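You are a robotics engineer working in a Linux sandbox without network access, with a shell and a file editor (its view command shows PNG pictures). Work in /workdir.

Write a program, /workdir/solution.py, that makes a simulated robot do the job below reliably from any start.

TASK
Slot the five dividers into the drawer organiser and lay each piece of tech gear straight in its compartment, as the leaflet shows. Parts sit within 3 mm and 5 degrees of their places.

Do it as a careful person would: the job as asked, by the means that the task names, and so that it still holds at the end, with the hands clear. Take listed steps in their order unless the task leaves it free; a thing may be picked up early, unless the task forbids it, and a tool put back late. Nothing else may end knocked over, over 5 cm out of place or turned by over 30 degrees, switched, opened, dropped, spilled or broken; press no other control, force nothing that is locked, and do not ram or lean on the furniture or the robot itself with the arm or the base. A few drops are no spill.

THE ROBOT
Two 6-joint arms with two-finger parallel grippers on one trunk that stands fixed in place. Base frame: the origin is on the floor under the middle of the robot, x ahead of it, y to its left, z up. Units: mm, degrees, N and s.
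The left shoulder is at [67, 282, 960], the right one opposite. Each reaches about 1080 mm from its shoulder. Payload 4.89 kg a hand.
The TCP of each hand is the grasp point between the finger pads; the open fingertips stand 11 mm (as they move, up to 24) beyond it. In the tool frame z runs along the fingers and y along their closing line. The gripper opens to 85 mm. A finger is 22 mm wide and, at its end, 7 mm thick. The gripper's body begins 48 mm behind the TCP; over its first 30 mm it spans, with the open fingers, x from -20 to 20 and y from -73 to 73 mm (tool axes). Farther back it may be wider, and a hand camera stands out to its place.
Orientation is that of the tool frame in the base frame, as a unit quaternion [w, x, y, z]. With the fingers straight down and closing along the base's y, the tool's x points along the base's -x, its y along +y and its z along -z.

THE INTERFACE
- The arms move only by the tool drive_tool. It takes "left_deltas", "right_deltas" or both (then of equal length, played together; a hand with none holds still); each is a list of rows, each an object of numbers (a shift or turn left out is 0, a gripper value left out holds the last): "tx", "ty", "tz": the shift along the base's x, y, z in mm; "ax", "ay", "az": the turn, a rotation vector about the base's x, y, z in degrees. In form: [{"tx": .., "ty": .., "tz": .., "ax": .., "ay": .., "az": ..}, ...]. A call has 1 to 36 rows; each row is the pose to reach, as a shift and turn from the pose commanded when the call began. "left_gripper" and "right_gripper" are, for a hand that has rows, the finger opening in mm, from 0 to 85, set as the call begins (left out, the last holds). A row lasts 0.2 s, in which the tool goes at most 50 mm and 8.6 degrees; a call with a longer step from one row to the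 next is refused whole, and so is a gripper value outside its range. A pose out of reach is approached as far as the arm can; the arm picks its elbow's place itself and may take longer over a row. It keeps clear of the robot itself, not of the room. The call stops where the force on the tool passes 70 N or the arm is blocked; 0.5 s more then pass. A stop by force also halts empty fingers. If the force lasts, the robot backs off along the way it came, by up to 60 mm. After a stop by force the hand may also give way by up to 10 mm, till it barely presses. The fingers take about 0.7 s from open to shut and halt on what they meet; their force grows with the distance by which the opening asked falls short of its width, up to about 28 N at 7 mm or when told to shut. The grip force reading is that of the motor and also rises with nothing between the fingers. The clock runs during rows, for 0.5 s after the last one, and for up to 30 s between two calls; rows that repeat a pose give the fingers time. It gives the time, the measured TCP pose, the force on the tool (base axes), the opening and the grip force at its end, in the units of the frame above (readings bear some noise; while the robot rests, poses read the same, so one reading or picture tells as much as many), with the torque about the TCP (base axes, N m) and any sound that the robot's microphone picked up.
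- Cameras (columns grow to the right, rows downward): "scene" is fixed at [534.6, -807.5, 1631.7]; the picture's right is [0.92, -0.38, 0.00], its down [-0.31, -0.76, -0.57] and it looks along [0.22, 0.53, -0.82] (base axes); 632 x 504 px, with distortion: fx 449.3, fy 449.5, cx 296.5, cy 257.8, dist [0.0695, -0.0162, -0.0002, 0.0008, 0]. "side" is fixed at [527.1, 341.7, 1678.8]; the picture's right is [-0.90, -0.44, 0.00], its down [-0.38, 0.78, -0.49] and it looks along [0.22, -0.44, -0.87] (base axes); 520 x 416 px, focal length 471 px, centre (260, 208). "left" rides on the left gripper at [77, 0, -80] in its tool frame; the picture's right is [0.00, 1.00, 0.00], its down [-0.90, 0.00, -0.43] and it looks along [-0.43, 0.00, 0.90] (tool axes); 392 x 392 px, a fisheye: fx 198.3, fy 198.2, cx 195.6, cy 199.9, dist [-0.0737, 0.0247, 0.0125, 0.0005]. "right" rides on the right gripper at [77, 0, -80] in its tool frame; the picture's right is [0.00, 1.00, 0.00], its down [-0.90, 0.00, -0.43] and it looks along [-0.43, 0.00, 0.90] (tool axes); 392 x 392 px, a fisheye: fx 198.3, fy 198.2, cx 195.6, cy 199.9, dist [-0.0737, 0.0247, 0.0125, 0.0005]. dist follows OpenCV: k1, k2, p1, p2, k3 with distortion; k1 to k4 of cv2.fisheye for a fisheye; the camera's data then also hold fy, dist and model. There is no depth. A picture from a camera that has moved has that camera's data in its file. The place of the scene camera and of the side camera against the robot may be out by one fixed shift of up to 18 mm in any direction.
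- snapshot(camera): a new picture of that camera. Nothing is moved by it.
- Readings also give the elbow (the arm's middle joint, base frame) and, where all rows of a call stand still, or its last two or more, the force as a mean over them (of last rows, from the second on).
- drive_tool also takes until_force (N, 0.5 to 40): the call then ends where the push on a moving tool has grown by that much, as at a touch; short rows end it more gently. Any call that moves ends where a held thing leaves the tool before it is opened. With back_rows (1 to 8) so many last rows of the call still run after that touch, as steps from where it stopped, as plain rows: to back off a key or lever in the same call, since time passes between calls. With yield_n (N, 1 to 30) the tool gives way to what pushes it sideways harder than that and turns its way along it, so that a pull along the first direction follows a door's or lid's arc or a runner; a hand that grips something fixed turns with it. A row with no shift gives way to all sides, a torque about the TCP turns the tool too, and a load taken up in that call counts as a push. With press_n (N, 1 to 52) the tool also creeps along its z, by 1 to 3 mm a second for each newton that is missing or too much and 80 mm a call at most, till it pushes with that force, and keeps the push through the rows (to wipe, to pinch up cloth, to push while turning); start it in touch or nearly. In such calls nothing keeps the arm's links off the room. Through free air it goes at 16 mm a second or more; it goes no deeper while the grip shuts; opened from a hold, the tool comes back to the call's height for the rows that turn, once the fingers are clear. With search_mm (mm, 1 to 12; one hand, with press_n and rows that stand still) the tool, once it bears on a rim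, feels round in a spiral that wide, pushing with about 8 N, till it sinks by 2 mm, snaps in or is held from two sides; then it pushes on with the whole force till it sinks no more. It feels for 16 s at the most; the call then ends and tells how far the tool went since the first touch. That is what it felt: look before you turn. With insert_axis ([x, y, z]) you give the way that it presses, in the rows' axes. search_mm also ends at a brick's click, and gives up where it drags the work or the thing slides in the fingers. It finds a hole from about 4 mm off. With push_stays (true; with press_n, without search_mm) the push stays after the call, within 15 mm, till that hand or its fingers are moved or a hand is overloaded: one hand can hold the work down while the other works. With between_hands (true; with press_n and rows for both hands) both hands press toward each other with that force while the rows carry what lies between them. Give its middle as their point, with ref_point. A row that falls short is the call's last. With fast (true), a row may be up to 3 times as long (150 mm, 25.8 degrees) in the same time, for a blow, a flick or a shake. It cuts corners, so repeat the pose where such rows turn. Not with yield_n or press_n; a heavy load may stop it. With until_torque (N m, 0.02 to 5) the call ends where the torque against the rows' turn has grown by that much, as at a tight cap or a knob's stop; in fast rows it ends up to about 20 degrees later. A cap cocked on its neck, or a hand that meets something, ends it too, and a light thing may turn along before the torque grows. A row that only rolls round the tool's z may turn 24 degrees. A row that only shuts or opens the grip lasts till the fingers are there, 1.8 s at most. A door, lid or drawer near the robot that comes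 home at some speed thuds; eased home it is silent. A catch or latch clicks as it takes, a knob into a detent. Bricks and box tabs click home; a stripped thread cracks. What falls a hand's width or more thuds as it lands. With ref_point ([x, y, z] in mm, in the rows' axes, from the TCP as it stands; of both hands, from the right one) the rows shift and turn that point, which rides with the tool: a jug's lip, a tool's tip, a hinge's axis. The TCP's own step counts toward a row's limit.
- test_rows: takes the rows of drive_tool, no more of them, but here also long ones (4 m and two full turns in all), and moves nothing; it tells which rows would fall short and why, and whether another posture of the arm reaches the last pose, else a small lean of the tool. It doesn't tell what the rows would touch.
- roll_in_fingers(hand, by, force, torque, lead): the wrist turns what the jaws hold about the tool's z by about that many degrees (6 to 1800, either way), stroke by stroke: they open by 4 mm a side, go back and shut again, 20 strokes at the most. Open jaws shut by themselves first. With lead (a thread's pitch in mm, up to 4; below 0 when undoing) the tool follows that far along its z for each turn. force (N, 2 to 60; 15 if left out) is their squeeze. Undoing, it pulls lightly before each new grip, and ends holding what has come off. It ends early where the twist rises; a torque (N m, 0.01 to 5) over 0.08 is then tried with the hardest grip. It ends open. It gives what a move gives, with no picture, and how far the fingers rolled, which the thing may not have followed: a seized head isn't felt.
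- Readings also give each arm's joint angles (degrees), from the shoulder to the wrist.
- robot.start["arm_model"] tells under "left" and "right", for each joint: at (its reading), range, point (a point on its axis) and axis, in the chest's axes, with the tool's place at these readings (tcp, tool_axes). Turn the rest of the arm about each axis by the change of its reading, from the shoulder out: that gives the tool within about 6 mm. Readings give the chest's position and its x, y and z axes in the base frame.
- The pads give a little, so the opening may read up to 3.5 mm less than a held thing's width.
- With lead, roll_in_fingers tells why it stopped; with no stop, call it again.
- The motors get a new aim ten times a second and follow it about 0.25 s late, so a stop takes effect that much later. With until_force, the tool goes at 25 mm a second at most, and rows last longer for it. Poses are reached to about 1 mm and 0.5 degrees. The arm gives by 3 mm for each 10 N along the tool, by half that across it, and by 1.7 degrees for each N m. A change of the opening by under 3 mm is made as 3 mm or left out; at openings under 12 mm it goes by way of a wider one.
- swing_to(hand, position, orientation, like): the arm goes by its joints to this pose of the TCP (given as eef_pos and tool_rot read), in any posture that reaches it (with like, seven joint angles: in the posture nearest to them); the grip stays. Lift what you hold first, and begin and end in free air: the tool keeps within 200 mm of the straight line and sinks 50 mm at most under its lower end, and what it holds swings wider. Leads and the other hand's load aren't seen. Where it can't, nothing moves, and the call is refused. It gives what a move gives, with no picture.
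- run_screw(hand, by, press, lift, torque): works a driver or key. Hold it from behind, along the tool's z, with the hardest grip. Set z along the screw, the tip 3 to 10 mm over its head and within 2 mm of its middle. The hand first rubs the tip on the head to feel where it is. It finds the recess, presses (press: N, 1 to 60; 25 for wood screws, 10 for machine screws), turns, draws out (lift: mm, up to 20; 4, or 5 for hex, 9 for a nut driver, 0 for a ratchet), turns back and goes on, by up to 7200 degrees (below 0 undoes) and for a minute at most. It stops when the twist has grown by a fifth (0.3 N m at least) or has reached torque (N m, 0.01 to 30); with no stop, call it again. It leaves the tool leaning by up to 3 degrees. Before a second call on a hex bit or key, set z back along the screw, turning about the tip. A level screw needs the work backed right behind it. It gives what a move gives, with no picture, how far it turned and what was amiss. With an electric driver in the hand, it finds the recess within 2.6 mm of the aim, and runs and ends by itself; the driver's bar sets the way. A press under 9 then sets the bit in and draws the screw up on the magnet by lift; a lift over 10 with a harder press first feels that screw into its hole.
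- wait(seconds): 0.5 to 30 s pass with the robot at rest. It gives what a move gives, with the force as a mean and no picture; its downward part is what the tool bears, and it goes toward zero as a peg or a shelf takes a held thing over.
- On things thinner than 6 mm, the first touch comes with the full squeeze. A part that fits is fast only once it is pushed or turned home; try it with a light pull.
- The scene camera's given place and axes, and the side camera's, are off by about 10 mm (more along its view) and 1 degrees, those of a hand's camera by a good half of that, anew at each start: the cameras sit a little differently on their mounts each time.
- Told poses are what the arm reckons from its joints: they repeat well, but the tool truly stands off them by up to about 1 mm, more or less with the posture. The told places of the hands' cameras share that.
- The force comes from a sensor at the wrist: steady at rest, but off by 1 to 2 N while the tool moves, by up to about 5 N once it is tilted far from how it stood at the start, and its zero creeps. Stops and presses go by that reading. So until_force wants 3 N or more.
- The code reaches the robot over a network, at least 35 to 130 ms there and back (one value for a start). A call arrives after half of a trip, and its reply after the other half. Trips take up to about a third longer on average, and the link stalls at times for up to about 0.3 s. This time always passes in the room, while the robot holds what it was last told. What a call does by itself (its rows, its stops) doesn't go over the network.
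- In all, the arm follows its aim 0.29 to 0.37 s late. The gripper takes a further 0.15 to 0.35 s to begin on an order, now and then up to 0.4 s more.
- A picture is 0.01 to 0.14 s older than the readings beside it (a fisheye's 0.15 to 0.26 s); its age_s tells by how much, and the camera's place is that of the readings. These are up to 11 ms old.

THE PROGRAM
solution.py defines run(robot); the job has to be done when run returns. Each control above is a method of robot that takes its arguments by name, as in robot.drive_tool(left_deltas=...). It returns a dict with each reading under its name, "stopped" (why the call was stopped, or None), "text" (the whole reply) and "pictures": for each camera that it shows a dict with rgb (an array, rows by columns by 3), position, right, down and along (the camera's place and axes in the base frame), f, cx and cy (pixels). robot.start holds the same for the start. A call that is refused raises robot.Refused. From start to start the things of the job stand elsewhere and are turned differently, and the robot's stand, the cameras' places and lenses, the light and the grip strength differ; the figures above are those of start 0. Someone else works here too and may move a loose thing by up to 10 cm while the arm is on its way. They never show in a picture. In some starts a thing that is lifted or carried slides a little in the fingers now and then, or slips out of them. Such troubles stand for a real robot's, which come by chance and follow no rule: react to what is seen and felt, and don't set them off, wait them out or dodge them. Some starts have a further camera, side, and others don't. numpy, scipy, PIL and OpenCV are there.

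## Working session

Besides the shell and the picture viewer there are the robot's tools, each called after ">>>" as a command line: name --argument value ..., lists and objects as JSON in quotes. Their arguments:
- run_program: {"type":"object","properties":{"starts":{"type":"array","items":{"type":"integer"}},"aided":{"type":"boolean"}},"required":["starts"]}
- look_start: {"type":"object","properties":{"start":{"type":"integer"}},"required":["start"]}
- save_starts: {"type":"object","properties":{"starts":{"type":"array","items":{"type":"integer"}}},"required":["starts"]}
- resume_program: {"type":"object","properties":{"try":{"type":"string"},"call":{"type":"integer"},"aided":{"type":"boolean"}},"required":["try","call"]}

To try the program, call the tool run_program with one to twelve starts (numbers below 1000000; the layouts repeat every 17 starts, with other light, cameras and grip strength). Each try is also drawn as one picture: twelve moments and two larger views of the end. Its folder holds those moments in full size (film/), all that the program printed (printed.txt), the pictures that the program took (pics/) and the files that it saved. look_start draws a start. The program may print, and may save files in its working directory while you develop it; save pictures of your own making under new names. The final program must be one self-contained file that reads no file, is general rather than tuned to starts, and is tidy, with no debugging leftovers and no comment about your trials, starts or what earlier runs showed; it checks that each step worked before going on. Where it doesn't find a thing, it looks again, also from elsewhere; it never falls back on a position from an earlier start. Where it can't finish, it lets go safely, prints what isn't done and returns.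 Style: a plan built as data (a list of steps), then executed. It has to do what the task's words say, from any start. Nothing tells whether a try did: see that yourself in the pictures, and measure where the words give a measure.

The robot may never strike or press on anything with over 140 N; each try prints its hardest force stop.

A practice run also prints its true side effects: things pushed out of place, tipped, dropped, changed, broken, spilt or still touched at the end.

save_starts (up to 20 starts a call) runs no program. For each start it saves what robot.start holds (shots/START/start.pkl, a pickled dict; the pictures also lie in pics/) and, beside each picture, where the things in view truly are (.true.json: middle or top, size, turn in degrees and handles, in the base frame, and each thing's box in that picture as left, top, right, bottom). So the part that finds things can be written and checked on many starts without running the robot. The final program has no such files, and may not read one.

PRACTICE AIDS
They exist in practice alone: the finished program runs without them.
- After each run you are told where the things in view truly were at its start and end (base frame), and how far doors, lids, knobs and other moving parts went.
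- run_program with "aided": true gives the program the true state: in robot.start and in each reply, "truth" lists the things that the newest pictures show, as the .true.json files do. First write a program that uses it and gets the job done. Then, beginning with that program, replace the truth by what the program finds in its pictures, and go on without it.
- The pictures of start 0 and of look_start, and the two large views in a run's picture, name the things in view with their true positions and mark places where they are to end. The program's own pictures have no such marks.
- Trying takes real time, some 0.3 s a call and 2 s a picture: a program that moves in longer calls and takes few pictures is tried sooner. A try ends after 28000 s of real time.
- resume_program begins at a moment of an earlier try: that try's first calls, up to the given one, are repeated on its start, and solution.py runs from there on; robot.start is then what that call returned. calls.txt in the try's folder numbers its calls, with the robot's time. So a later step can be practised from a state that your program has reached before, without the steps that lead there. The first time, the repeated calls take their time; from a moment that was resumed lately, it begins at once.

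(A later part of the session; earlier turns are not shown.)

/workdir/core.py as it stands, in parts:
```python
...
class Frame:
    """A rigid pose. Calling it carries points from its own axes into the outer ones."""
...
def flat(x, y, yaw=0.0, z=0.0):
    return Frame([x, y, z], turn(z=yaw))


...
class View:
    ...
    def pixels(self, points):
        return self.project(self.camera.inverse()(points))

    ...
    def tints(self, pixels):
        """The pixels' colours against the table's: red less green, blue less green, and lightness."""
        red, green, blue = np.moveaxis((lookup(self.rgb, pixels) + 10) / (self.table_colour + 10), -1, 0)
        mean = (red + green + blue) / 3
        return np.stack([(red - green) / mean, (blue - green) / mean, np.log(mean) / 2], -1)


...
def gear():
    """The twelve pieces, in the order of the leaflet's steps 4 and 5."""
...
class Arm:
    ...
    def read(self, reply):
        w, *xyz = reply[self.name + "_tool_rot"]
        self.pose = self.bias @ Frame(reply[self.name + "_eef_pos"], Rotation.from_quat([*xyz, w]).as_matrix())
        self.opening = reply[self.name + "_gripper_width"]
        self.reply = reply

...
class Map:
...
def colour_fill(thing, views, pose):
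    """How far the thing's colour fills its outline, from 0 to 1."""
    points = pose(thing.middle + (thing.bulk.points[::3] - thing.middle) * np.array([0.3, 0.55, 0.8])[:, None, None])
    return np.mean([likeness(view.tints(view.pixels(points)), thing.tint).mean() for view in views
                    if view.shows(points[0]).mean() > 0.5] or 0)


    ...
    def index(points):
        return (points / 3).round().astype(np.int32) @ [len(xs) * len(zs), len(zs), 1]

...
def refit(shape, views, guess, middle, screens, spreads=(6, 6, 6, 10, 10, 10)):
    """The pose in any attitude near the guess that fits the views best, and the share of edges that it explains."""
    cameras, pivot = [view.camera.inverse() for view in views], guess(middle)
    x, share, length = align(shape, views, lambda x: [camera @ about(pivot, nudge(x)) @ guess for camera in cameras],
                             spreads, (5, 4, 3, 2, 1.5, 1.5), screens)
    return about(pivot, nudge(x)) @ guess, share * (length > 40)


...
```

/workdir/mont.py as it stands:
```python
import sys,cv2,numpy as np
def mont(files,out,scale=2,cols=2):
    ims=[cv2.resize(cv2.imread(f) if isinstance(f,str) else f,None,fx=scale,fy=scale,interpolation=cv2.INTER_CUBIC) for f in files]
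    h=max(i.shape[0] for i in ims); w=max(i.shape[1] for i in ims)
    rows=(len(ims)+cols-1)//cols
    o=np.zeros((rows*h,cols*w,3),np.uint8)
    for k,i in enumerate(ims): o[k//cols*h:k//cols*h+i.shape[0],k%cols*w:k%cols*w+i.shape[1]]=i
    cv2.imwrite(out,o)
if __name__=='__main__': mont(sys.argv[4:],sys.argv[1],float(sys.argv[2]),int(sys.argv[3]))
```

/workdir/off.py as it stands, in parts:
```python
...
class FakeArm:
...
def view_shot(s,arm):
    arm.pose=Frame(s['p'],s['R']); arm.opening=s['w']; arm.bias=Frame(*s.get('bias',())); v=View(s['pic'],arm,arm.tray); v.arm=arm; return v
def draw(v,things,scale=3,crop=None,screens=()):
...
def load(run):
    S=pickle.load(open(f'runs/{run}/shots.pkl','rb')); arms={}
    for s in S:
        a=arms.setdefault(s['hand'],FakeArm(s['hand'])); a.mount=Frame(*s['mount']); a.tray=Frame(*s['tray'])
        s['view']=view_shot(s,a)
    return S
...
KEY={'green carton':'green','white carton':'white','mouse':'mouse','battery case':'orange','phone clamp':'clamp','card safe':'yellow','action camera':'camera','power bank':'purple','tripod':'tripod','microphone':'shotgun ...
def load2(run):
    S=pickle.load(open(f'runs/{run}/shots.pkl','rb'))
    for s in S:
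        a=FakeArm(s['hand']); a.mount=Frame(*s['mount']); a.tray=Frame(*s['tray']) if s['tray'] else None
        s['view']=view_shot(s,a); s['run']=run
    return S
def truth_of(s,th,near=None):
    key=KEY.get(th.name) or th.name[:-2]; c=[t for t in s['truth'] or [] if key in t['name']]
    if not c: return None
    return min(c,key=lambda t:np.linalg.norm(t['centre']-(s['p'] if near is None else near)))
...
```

```bash
cd /workdir && cat > t31.py <<'E'
from off import *
S=load2('028_start13'); th=gear()[8]
t=truth_of(S[0],th); print(t)
P=flat(*t['centre'][:2],t['yaw'],t['centre'][2]-21)
ims=[draw(s['view'],[(th.shape,P)],3,(P.p,60)) for s in S[:5]]; ims2=[draw(s['view'],[],3,(P.p,60)) for s in S[:5]]
ims3=[draw(s['view'],[],360/392) for s in S[25:30]]
cv2.imwrite('v1.png',np.vstack([np.hstack(ims[:4]),np.hstack(ims2[:4]),np.hstack(ims3[:4])]))
E
python t31.py; head -24 runs/028_start13/log2.txt | cut -c1-150
```

```text
{'name': 'grey action camera', 'centre': [676.0, 26.0, 794.0], 'size': [60.0, 32.0, 42.0], 'yaw': 93.0, 'tilt': 2, 'foot_top_z': [772.0, 816.0]}
[12]        0.16 share 0.26 fill 0.54 marks 0.00 gap -11.7 [712. -30. 759.] [0.04 0.99 0.12] 90 False
[12]        0.22 share 0.33 fill 0.51 marks 0.00 gap -11.2 [710. -30. 761.] [ 0.05  1.   -0.  ] 89 False
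[12]        0.11 share 0.21 fill 0.55 marks -0.00 gap -11.8 [712. -27. 769.] [0.39 0.89 0.22] 90 False
[12]        0.15 share 0.26 fill 0.51 marks 0.01 gap -11.1 [711. -28. 759.] [0.18 0.98 0.07] -93 False
[12]        0.16 share 0.26 fill 0.55 marks -0.00 gap -12.0 [709. -36. 775.] [-0.24  0.66  0.71] -86 False
[12]        0.20 share 0.22 fill 0.47 marks 0.03 gap -7.8 [ 722. -102.  772.] [-0.99 -0.11  0.07] -57 False
[12]        0.18 share 0.31 fill 0.51 marks -0.01 gap -10.3 [709. -28. 764.] [-0.45  0.86  0.22] -97 False
[12]        0.13 share 0.19 fill 0.67 marks -0.01 gap -10.3 [717. -30. 760.] [-0.08  0.16  0.98] 90 False
[12]        0.09 share 0.25 fill 0.37 marks 0.00 gap -9.7 [ 719. -108.  767.] [0.01 1.   0.01] 0 False
[12]        0.20 share 0.29 fill 0.58 marks -0.00 gap -11.0 [710. -30. 767.] [0.01 0.69 0.72] -90 False
[12]        0.16 share 0.27 fill 0.54 marks -0.01 gap -12.0 [711. -31. 766.] [-0.1   0.93  0.35] 88 False
[12]        0.14 share 0.25 fill 0.54 marks -0.00 gap -11.2 [710. -28. 773.] [-0.59  0.79  0.19] -95 False
[12]        0.17 share 0.25 fill 0.59 marks -0.00 gap -9.8 [716.   8. 756.] [0.07 0.26 0.96] 98 False
[12]        0.12 share 0.18 fill 0.64 marks -0.00 gap -10.6 [714. -29. 768.] [-0.06  0.15  0.99] -88 False
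[12]        0.18 share 0.22 fill 0.54 marks -0.00 gap -8.3 [711. -29. 773.] [0.6  0.78 0.18] 92 False
[12]        0.19 share 0.28 fill 0.53 marks 0.02 gap -10.2 [711. -37. 770.] [0.45 0.86 0.24] -84 False
[12]        0.21 share 0.26 fill 0.54 marks -0.00 gap -8.5 [712. -30. 762.] [ 0.03 -1.    0.09] 91 False
[12]        0.20 share 0.32 fill 0.51 marks -0.01 gap -11.8 [710. -30. 761.] [-0.1   0.99  0.03] -90 False
[12]        0.14 share 0.25 fill 0.53 marks 0.00 gap -11.9 [710. -30. 764.] [-0.15 -0.99 -0.01] -90 False
[12]        0.05 share 0.20 fill 0.44 marks 0.00 gap -11.9 [707. -30. 760.] [0.16 0.99 0.02] 91 False
[12]        0.15 share 0.23 fill 0.60 marks -0.00 gap -11.2 [710. -30. 772.] [ 0.06 -0.69 -0.72] -89 False
[12]        0.27 share 0.37 fill 0.56 marks -0.00 gap -10.6 [709. -30. 766.] [ 0.01  0.71 -0.71] 89 False
[12]        0.18 share 0.31 fill 0.51 marks -0.01 gap -11.6 [707. -30. 764.] [-0.08 -0.65  0.76] 92 False
[12]        0.29 share 0.38 fill 0.57 marks -0.00 gap -10.5 [710. -30. 766.] [-0.01  0.7   0.71] -90 False
```

View /workdir/v1.png

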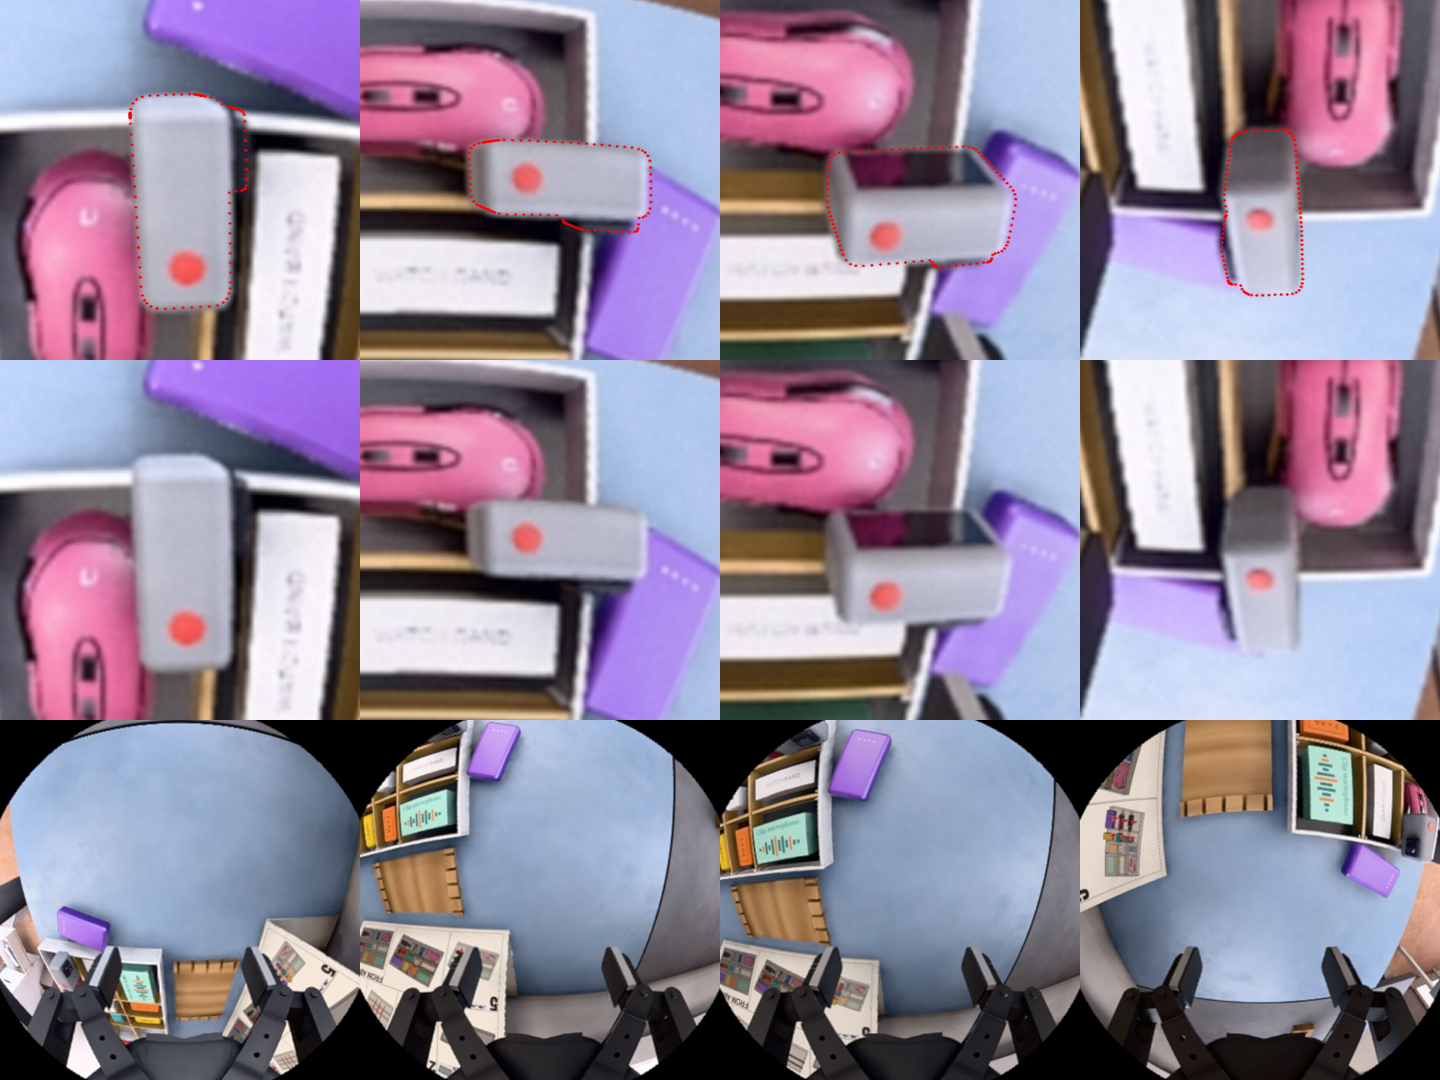

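```bash
cd /workdir && cat > t31.py <<'E'
from off import *
S=load2('028_start13'); th=gear()[8]
t=truth_of(S[0],th)
P=flat(*t['centre'][:2],t['yaw'],t['centre'][2]-21)
V=[s['view'] for s in S[:5]]
print(colour_fill(th,V,P), refit(th.shape,V,P,th.middle,())[1])
for v in V: print(v.table_colour, v.tints(v.pixels(P([[10,3,42],[0,3,42],[-30,3,20],[30,3,20],[0,15,20],[-10,-10,20]]))).round(2).tolist())
for run in ('021_start2','021_start7','021_start10','021_start13','020_start9'):
    S=load2(run)
    for s in S:
        if s['tag']=='top action camera' and 'pose' in s:
            v=s['view']; P=Frame(*s['pose']); print(run,v.table_colour,v.tints(v.pixels(P([[10,3,42],[0,3,42]]))).round(2).tolist(),round(colour_fill(th,[v],P),2))
E
python t31.py
```

```text
bash:  6593 Killed                     python t31.py
```

```bash
cd /workdir && python - <<'E'
s=open('off.py').read()
old=s[s.index('def load2(run):'):s.index('def truth_of(')]
s=s.replace(old,'''class Shot(dict):
    def __missing__(s,k):
        if k!='view': raise KeyError(k)
        a=FakeArm(s['hand']); a.mount=Frame(*s['mount']); a.tray=Frame(*s['tray']) if s['tray'] else None
        s['view']=view_shot(s,a); return s['view']
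def load2(run):
    return [Shot(s,run=run) for s in pickle.load(open(f'runs/{run}/shots.pkl','rb'))]
''')
open('off.py','w').write(s)
E
python t31.py; free -m
```

```text
0.2574277108104517 0.8344729887032128
[175.58203 196.9961  239.82812] [[0.10999999940395355, -0.10000000149011612, -0.029999999329447746], [0.11999999731779099, -0.10000000149011612, -0.019999999552965164], [0.4300000071525574, -0.10999999940395355, -0.05999999865889549], [0.07000000029802322, -0.05000000074505806, -0.07000000029802322], [0.20000000298023224, -0.10999999940395355, -0.12999999523162842], [0.10999999940395355, -0.10000000149011612, -0.029999999329447746]]
[177.2461  197.26562 233.85205] [[0.10000000149011612, -0.07999999821186066, -0.019999999552965164], [0.10999999940395355, -0.07999999821186066, -0.019999999552965164], [0.20000000298023224, -0.1599999964237213, -0.27000001072883606], [0.10000000149011612, -0.07000000029802322, -0.029999999329447746], [0.11999999731779099, -0.10999999940395355, -0.10999999940395355], [0.09000000357627869, -0.07000000029802322, -0.03999999910593033]]
[188.69922 205.43262 238.36523] [[0.07000000029802322, -0.05999999865889549, -0.029999999329447746], [0.07000000029802322, -0.07000000029802322, -0.03999999910593033], [0.18000000715255737, -0.12999999523162842, -0.30000001192092896], [0.10999999940395355, -0.05999999865889549, -0.09000000357627869], [0.30000001192092896, 0.019999999552965164, -0.7300000190734863], [0.9100000262260437, -0.09000000357627869, -0.12999999523162842]]
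[183.22656 180.87402 198.20312] [[-0.019999999552965164, -0.009999999776482582, 0.05000000074505806], [-0.019999999552965164, -0.0, 0.05000000074505806], [0.05000000074505806, -0.019999999552965164, -0.36000001430511475], [-0.009999999776482582, -0.0, 0.05000000074505806], [0.03999999910593033, -0.05000000074505806, -0.10999999940395355], [-0.009999999776482582, -0.009999999776482582, -0.03999999910593033]]
[177.01025 198.65625 238.88672] [[0.11999999731779099, -0.09000000357627869, -0.009999999776482582], [0.10999999940395355, -0.10000000149011612, -0.019999999552965164], [0.23000000417232513, -0.11999999731779099, -0.36000001430511475], [0.10999999940395355, -0.09000000357627869, -0.05000000074505806], [0.12999999523162842, -0.10000000149011612, -0.009999999776482582], [0.11999999731779099, -0.09000000357627869, -0.2800000011920929]]
021_start2 [136.21191 167.0625  198.37695] [[0.12999999523162842, -0.10000000149011612, -0.0], [0.12999999523162842, -0.09000000357627869, -0.009999999776482582]] 0.53
021_start2 [115.55371 144.13916 172.98633] [[0.15000000596046448, -0.10000000149011612, 0.05999999865889549], [0.14000000059604645, -0.10999999940395355, 0.07000000029802322]] 0.57
021_start7 [175.78711 200.92432 225.07959] [[0.11999999731779099, -0.07999999821186066, -0.10000000149011612], [0.10999999940395355, -0.09000000357627869, -0.10000000149011612]] 0.14
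021_start10 [144.80664 165.11426 185.91211] [[0.12999999523162842, -0.09000000357627869, -0.009999999776482582], [0.12999999523162842, -0.09000000357627869, -0.0]] 0.49
021_start13 [128.77441 147.4458  174.10645] [[0.14000000059604645, -0.09000000357627869, 0.019999999552965164], [0.15000000596046448, -0.07999999821186066, 0.009999999776482582]] 0.58
021_start13 [136.29785 156.03662 183.20898] [[0.12999999523162842, -0.07999999821186066, 0.029999999329447746], [0.14000000059604645, -0.07999999821186066, 0.03999999910593033]] 0.6
               total        used        free      shared  buff/cache   available
Mem:            3984         315        3092          13         797        3669
Swap:              0           0           0
```

```bash
cd /workdir && cat t14.py; ls -la drops.pkl; cat t5.py
```

```text
from off import *
import sys,os
G={t.name:t for t in gear()+dividers()}
if not os.path.exists('faces.pkl'):
    F={}
    for r in ('015_start2','015_start4','015_start6'):
        S=load2(r)
        for th in gear():
            g=groups(S,'top',th.name)
            if g:
                top=g[0][0]; p,sh=settle(th.shape,[top['view']],Frame(*S[top['k']+1]['pose']))
                d,shown=top_pattern(th,top['view'],p)
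                if sh>.5 and shown.all(): F[r,th.name]=d
                print(r,th.name,round(sh,2),d.std().round(2))
    pickle.dump(F,open('faces.pkl','wb'))
F=pickle.load(open('faces.pkl','rb'))
def case(g):
    for s in g:
        a=FakeArm(s['hand']); a.mount=Frame(*s['mount']); a.tray=Frame(*s['tray']); s['view']=view_shot(s,a)
    s=g[-1]; th=G[s['tag'][5:]]; tray=Frame(*s['tray'])
    th.face=F.get((s['run'],th.name),F.get(('015_start4',th.name),F.get(('015_start2',th.name))))
    world=[(G[n],Frame(p,R)) for n,p,R in s['world']]
    V=[s['view'] for s in g[1:]]
    t2,sh=settle(TRAY,V,search(TRAY,V,tray,60,4,range(-9,10,3)))
    if sh>.5 and np.linalg.norm(t2.p-tray.p)>5:
        d=t2@tray.inverse(); world=[(o,d@f if np.abs(tray.inverse()(f.p)[:2]/[120,182]).max()<1 else f) for o,f in world]; tray=t2
    known=[(Shape(TRAY_WALLS),tray),(Shape(RACK_PARTS),Frame(*s['rack']))]+[(o.shape if o.tint else Shape([o.bulk]),f) for o,f in world]
    for v in V: v.discount(known)
    obs=[(so,f) for sh,f in known for so in sh.solids]
    return th,V,Frame(*s['at']).at_height(tray.p[2]).p,(truth_of(s,th) if th.name in KEY else None),obs,tray
def judge(th,V,p,sh,obs,tray):
    floor=[(box((-500,500),(-900,900),(-50,0),1000),tray),(block(240,364,FLOOR,1000),tray)]
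    gap=clearance(p(np.vstack([np.r_[s.points,s.corners] for s in th.body])),obs+floor)
    return sh,colour_merit(th,V,p),face_strength(th,V,p),mark_strength(th,V,p) if th.mark else 0,gap,p.R[2,2]
def total(j): return j[0]+.4*j[1]+.15*j[2]+.1*j[3]-.04*max(abs(j[4])-2,0)+.02*j[5]
if __name__=='__main__':
    D=pickle.load(open('drops.pkl','rb'))
    for k in map(int,sys.argv[1:]):
        th,V,c,t,obs,tray=case([dict(s) for s in D[k]]); t0=time.time()
        P=rummage(th.shape,th.size,th.tint,V,c,90); t1=time.time()
        def fit(g,**k):
            near=[(s,f) for s,f in obs if s.depth(f.inverse()(g(th.middle)))<75]
            p,sh=refit(th,V,g,near,**k); j=judge(th,V,p,sh,obs,tray); return total(j),p,j
        R=sorted([fit(g) for g in P],key=lambda r:-r[0])
        R=sorted([fit(f) for r in R[:3] for f in flips(th,r[1])],key=lambda r:-r[0])
        def show(r): return f"{r[0]:.2f} e{np.linalg.norm(r[1](th.middle-[3*(th.name=='tripod'),0,0])-(t['centre'] if t else c)):.0f} t{np.degrees(np.arccos(r[1].R[2,2])):.0f} y{r[1].yaw:.0f} {np.round(r[2][:5],2).tolist()}"
        nxt=[r for r in R if np.linalg.norm(rotvec(r[1].R.T@R[0][1].R))>20]
        print(k,th.name,round(t1-t0),round(time.time()-t1),t and (t['tilt'],t['yaw']),show(R[0]),'|',show(nxt[0]),flush=True)
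        cv2.imwrite(f'v/h{k}.png',draw(V[0],[(th.shape,R[0][1])],2,(R[0][1](th.middle),55)))
-rw-r--r-- 1 agent agent 100314496 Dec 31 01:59 drops.pkl
from off import *
import sys
KEY={'green carton':'green','white carton':'white','mouse':'mouse','battery case':'orange','phone clamp':'clamp','card safe':'yellow','action camera':'camera','power bank':'purple','tripod':'tripod','microphone':'shotgun'}
G=gear()
for r in sys.argv[1:] or RUNS:
    S=load(r); found=[]; t=time.time()
    for hand,side in (('right',-1),('left',1)):
        V=[s['view'] for s in S if s['hand']==hand and s['tag']=='survey']
        found+=candidates(G,V,V[0].arm.tray([110,side*370,0]),(270,210))
    P=assign(found); out=[]
    for g in G:
        ms=sorted([round(m,2) for m,th,p in found if th is g and (g not in P or p is P[g] or np.linalg.norm(p.p-P[g].p)>15)],reverse=True)
        if g not in P: out.append(f'{g.name}:MISSING{ms}'); continue
        if g.name in KEY:
            f,_=tpose(S[0],KEY[g.name]); d=f.inverse()@P[g]; e=np.linalg.norm(d.p[:2]-([3,0] if g.name=='tripod' else 0)); y=wrap(d.yaw,g.period)
            out.append(f"{g.name[:6]}{list(map(float,ms[:2]))}"+(f' ERR{e:.0f},{y:.0f}' if e>3 or abs(y)>3 else ''))
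        else: out.append(f"{g.name[:6]}{list(map(float,ms[:2]))}@{P[g].p[0]:.0f},{P[g].p[1]:.0f},{P[g].yaw:.0f}")
    print(r,round(time.time()-t),' '.join(out),flush=True)
```

```bash
cd /workdir && ls && wc -l parts/*.py && cat build.sh && cat devrun.py
```

```text
L.sh
__pycache__
build.sh
cam.py
chaos_off.json
collect.py
collect1.py
core.py
dev.py
devrun.py
drops.pkl
edg.py
ev.py
exp1.py
exp2.py
exp3.py
exp4.py
exp5.py
exp7.py
faces.pkl
fitdim.py
fitshape.py
grip.py
hunt_dev.py
leaf.py
leaf2.py
meas.py
mont.py
o1.txt
o2.txt
obst.py
off.py
old
parts
pics
rs.py
runs
shots
solution.py
start0
sub.py
t1.py
t10.py
t11.py
t12.py
t13.py
t14.py
t15.py
t16.py
t17.py
t18.py
t2.py
t20.py
t21.py
t22.py
t23.py
t24.py
t25.py
t26.py
t27.py
t28.py
t29.py
t3.py
t30.py
t31.py
t4.py
t5.py
t6.py
t7.py
t8.py
t9.py
tr.py
v
v1.png
  246 parts/a_geometry.py
  199 parts/b_vision.py
  153 parts/c_things.py
  136 parts/d_arm.py
  113 parts/e_finding.py
  129 parts/e_hunting.py
  176 parts/f_grasps.py
  257 parts/g_job.py
  305 parts/h_job.py
 1714 total
cat parts/[a-z]_*.py > core.py
"""dev wrapper: logs, tags, view metadata, forced drops for testing the recovery"""
import core, pickle, numpy as np, traceback, time, json, os
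np.set_printoptions(suppress=True, linewidth=200)
STATE=dict(tag='',t=0,truth=None,calls=0); SHOTS=[]
def LOG(*a,level=1): print(f"[{STATE['calls']}]",*a,file=open('log.txt' if level==1 else 'log2.txt','a'))
KEY={'green carton':'green','white carton':'white','mouse':'mouse','battery case':'orange','phone clamp':'clamp','card safe':'yellow','action camera':'camera','power bank':'purple','tripod':'tripod','microphone':'shotgun'}
def TRUE(thing,near):
    key=KEY.get(thing.name) or thing.name[:-2]
    c=[t for t in STATE['truth'] or [] if key in t['name'] and (thing.name in KEY or thing.crest)]
    return min(c,key=lambda t:np.linalg.norm(t['centre']-near)) if c else None
def ERR(thing,pose,limit=None):
    c=pose([-3*(thing.name=='tripod'),0,thing.size[2]/2]); t=TRUE(thing,c)
    if not t: return None
    e=((t['centre']-c)@pose.R).round(1); y=core.wrap(t['yaw']-pose.yaw,thing.period if thing.name!='action camera' else 180)
    if limit: return f"{thing.name} {e} {y:.0f}" if np.abs(e).max()>limit or abs(y)>limit else 0
    return f"{e} {y:.0f}"+(f" tilt {t['tilt']} vs {np.degrees(np.arccos(np.clip(pose.R[2,2],-1,1))):.0f}" if t.get('tilt') else '')
def MISS(thing):
    o=[t for t in STATE['truth'] or [] if 'organiser' in t['name']]
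    if not o: return None
    return ERR(thing,core.flat(*o[0]['centre'][:2],STATE['job'].tray.yaw,740)@thing.place)
def TAG(t): STATE['tag']=t
def NOTE(**k): SHOTS[-1].update(k)
core.LOG,core.TAG,core.NOTE,core.ERR,core.MISS=LOG,TAG,NOTE,ERR,MISS
class Spy:
    def __init__(s,r): s.r=r; s.start=r.start; s.Refused=r.Refused; STATE['truth']=r.start.get('truth')
    def __getattr__(s,n):
        f=getattr(s.r,n)
        def g(*a,**k):
            rep=f(*a,**k); STATE['calls']+=1; STATE['t']=rep.get('t',STATE['t'])
            if rep.get('truth'): STATE['truth']=rep['truth']
            if n=='snapshot': STATE['pic']=rep['pictures'][k['camera']]; STATE['ptruth']=rep.get('truth')
            if rep.get('stopped') and "row's line" not in rep['stopped']: LOG('   STOP',rep['stopped'][:200])
            for l in rep.get('text','').split('\n'):
                if any(w in l.lower() for w in ('sound','heard','short')) and 'divider' not in l: LOG('   TEXT',l[:200])
            return rep
        return g
_look=core.Arm.look
def look(a,tray):
    v=_look(a,tray)
    SHOTS.append(dict(hand=a.name,tag=STATE['tag'],call=STATE['calls'],pic=STATE['pic'],p=a.pose.p,R=a.pose.R,w=a.opening,truth=STATE['ptruth'],mount=(a.mount.p,a.mount.R),bias=(a.bias.p,a.bias.R),tray=(tray.p,tray.R) if tray else None))
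    return v
core.Arm.look=look
_init=core.Table.__init__
def init(job,robot): _init(job,robot); STATE['job']=job
core.Table.__init__=init
CFG=json.load(open('/workdir/chaos.json')) if os.path.exists('/workdir/chaos.json') else {}
RNG=np.random.default_rng()
def chaos(real):
  def f(job,thing,goal):
    """test only: lets go of the thing somewhere on the way"""
    n=STATE.setdefault('drops',{}); grasp=job.held; arm=grasp.arm
    if n.get(thing.name,0)<CFG.get('each',1) and RNG.random()<CFG.get('dividers' if thing.crest else 'gear',0):
        n[thing.name]=n.get(thing.name,0)+1
        end=(goal@grasp.hold).shifted(52*core.UP); start=arm.aim.at_height(end.p[2]); rows=arm.line(start,end,.7)
        k=int(len(rows)*min(1.0,RNG.uniform(CFG.get('from',0.15),CFG.get('to',1.1)))); k=max(k,1)
        job.travel(arm,rows[k-1]); LOG('  CHAOS drop at',k,'of',len(rows))
        arm.load=None
        arm.drive(rows[k:k+2]+[rows[min(k+1,len(rows)-1)]]*5,min(85,grasp.width+22))
        raise core.Setback('it slipped out of the fingers')
    return real(job,thing,goal)
  return f
core.Job.set_down=chaos(core.Job.set_down); core.Job.slot_in=chaos(core.Job.slot_in)
def run(robot,main=None):
    t=time.process_time()
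    try: (main or core.run)(Spy(robot))
    except Exception: print(traceback.format_exc()); LOG(traceback.format_exc())
    LOG('end, cpu',round(time.process_time()-t),'pictures',len(SHOTS),'t',STATE['t'])
    pickle.dump(SHOTS,open('shots.pkl','wb'))
```

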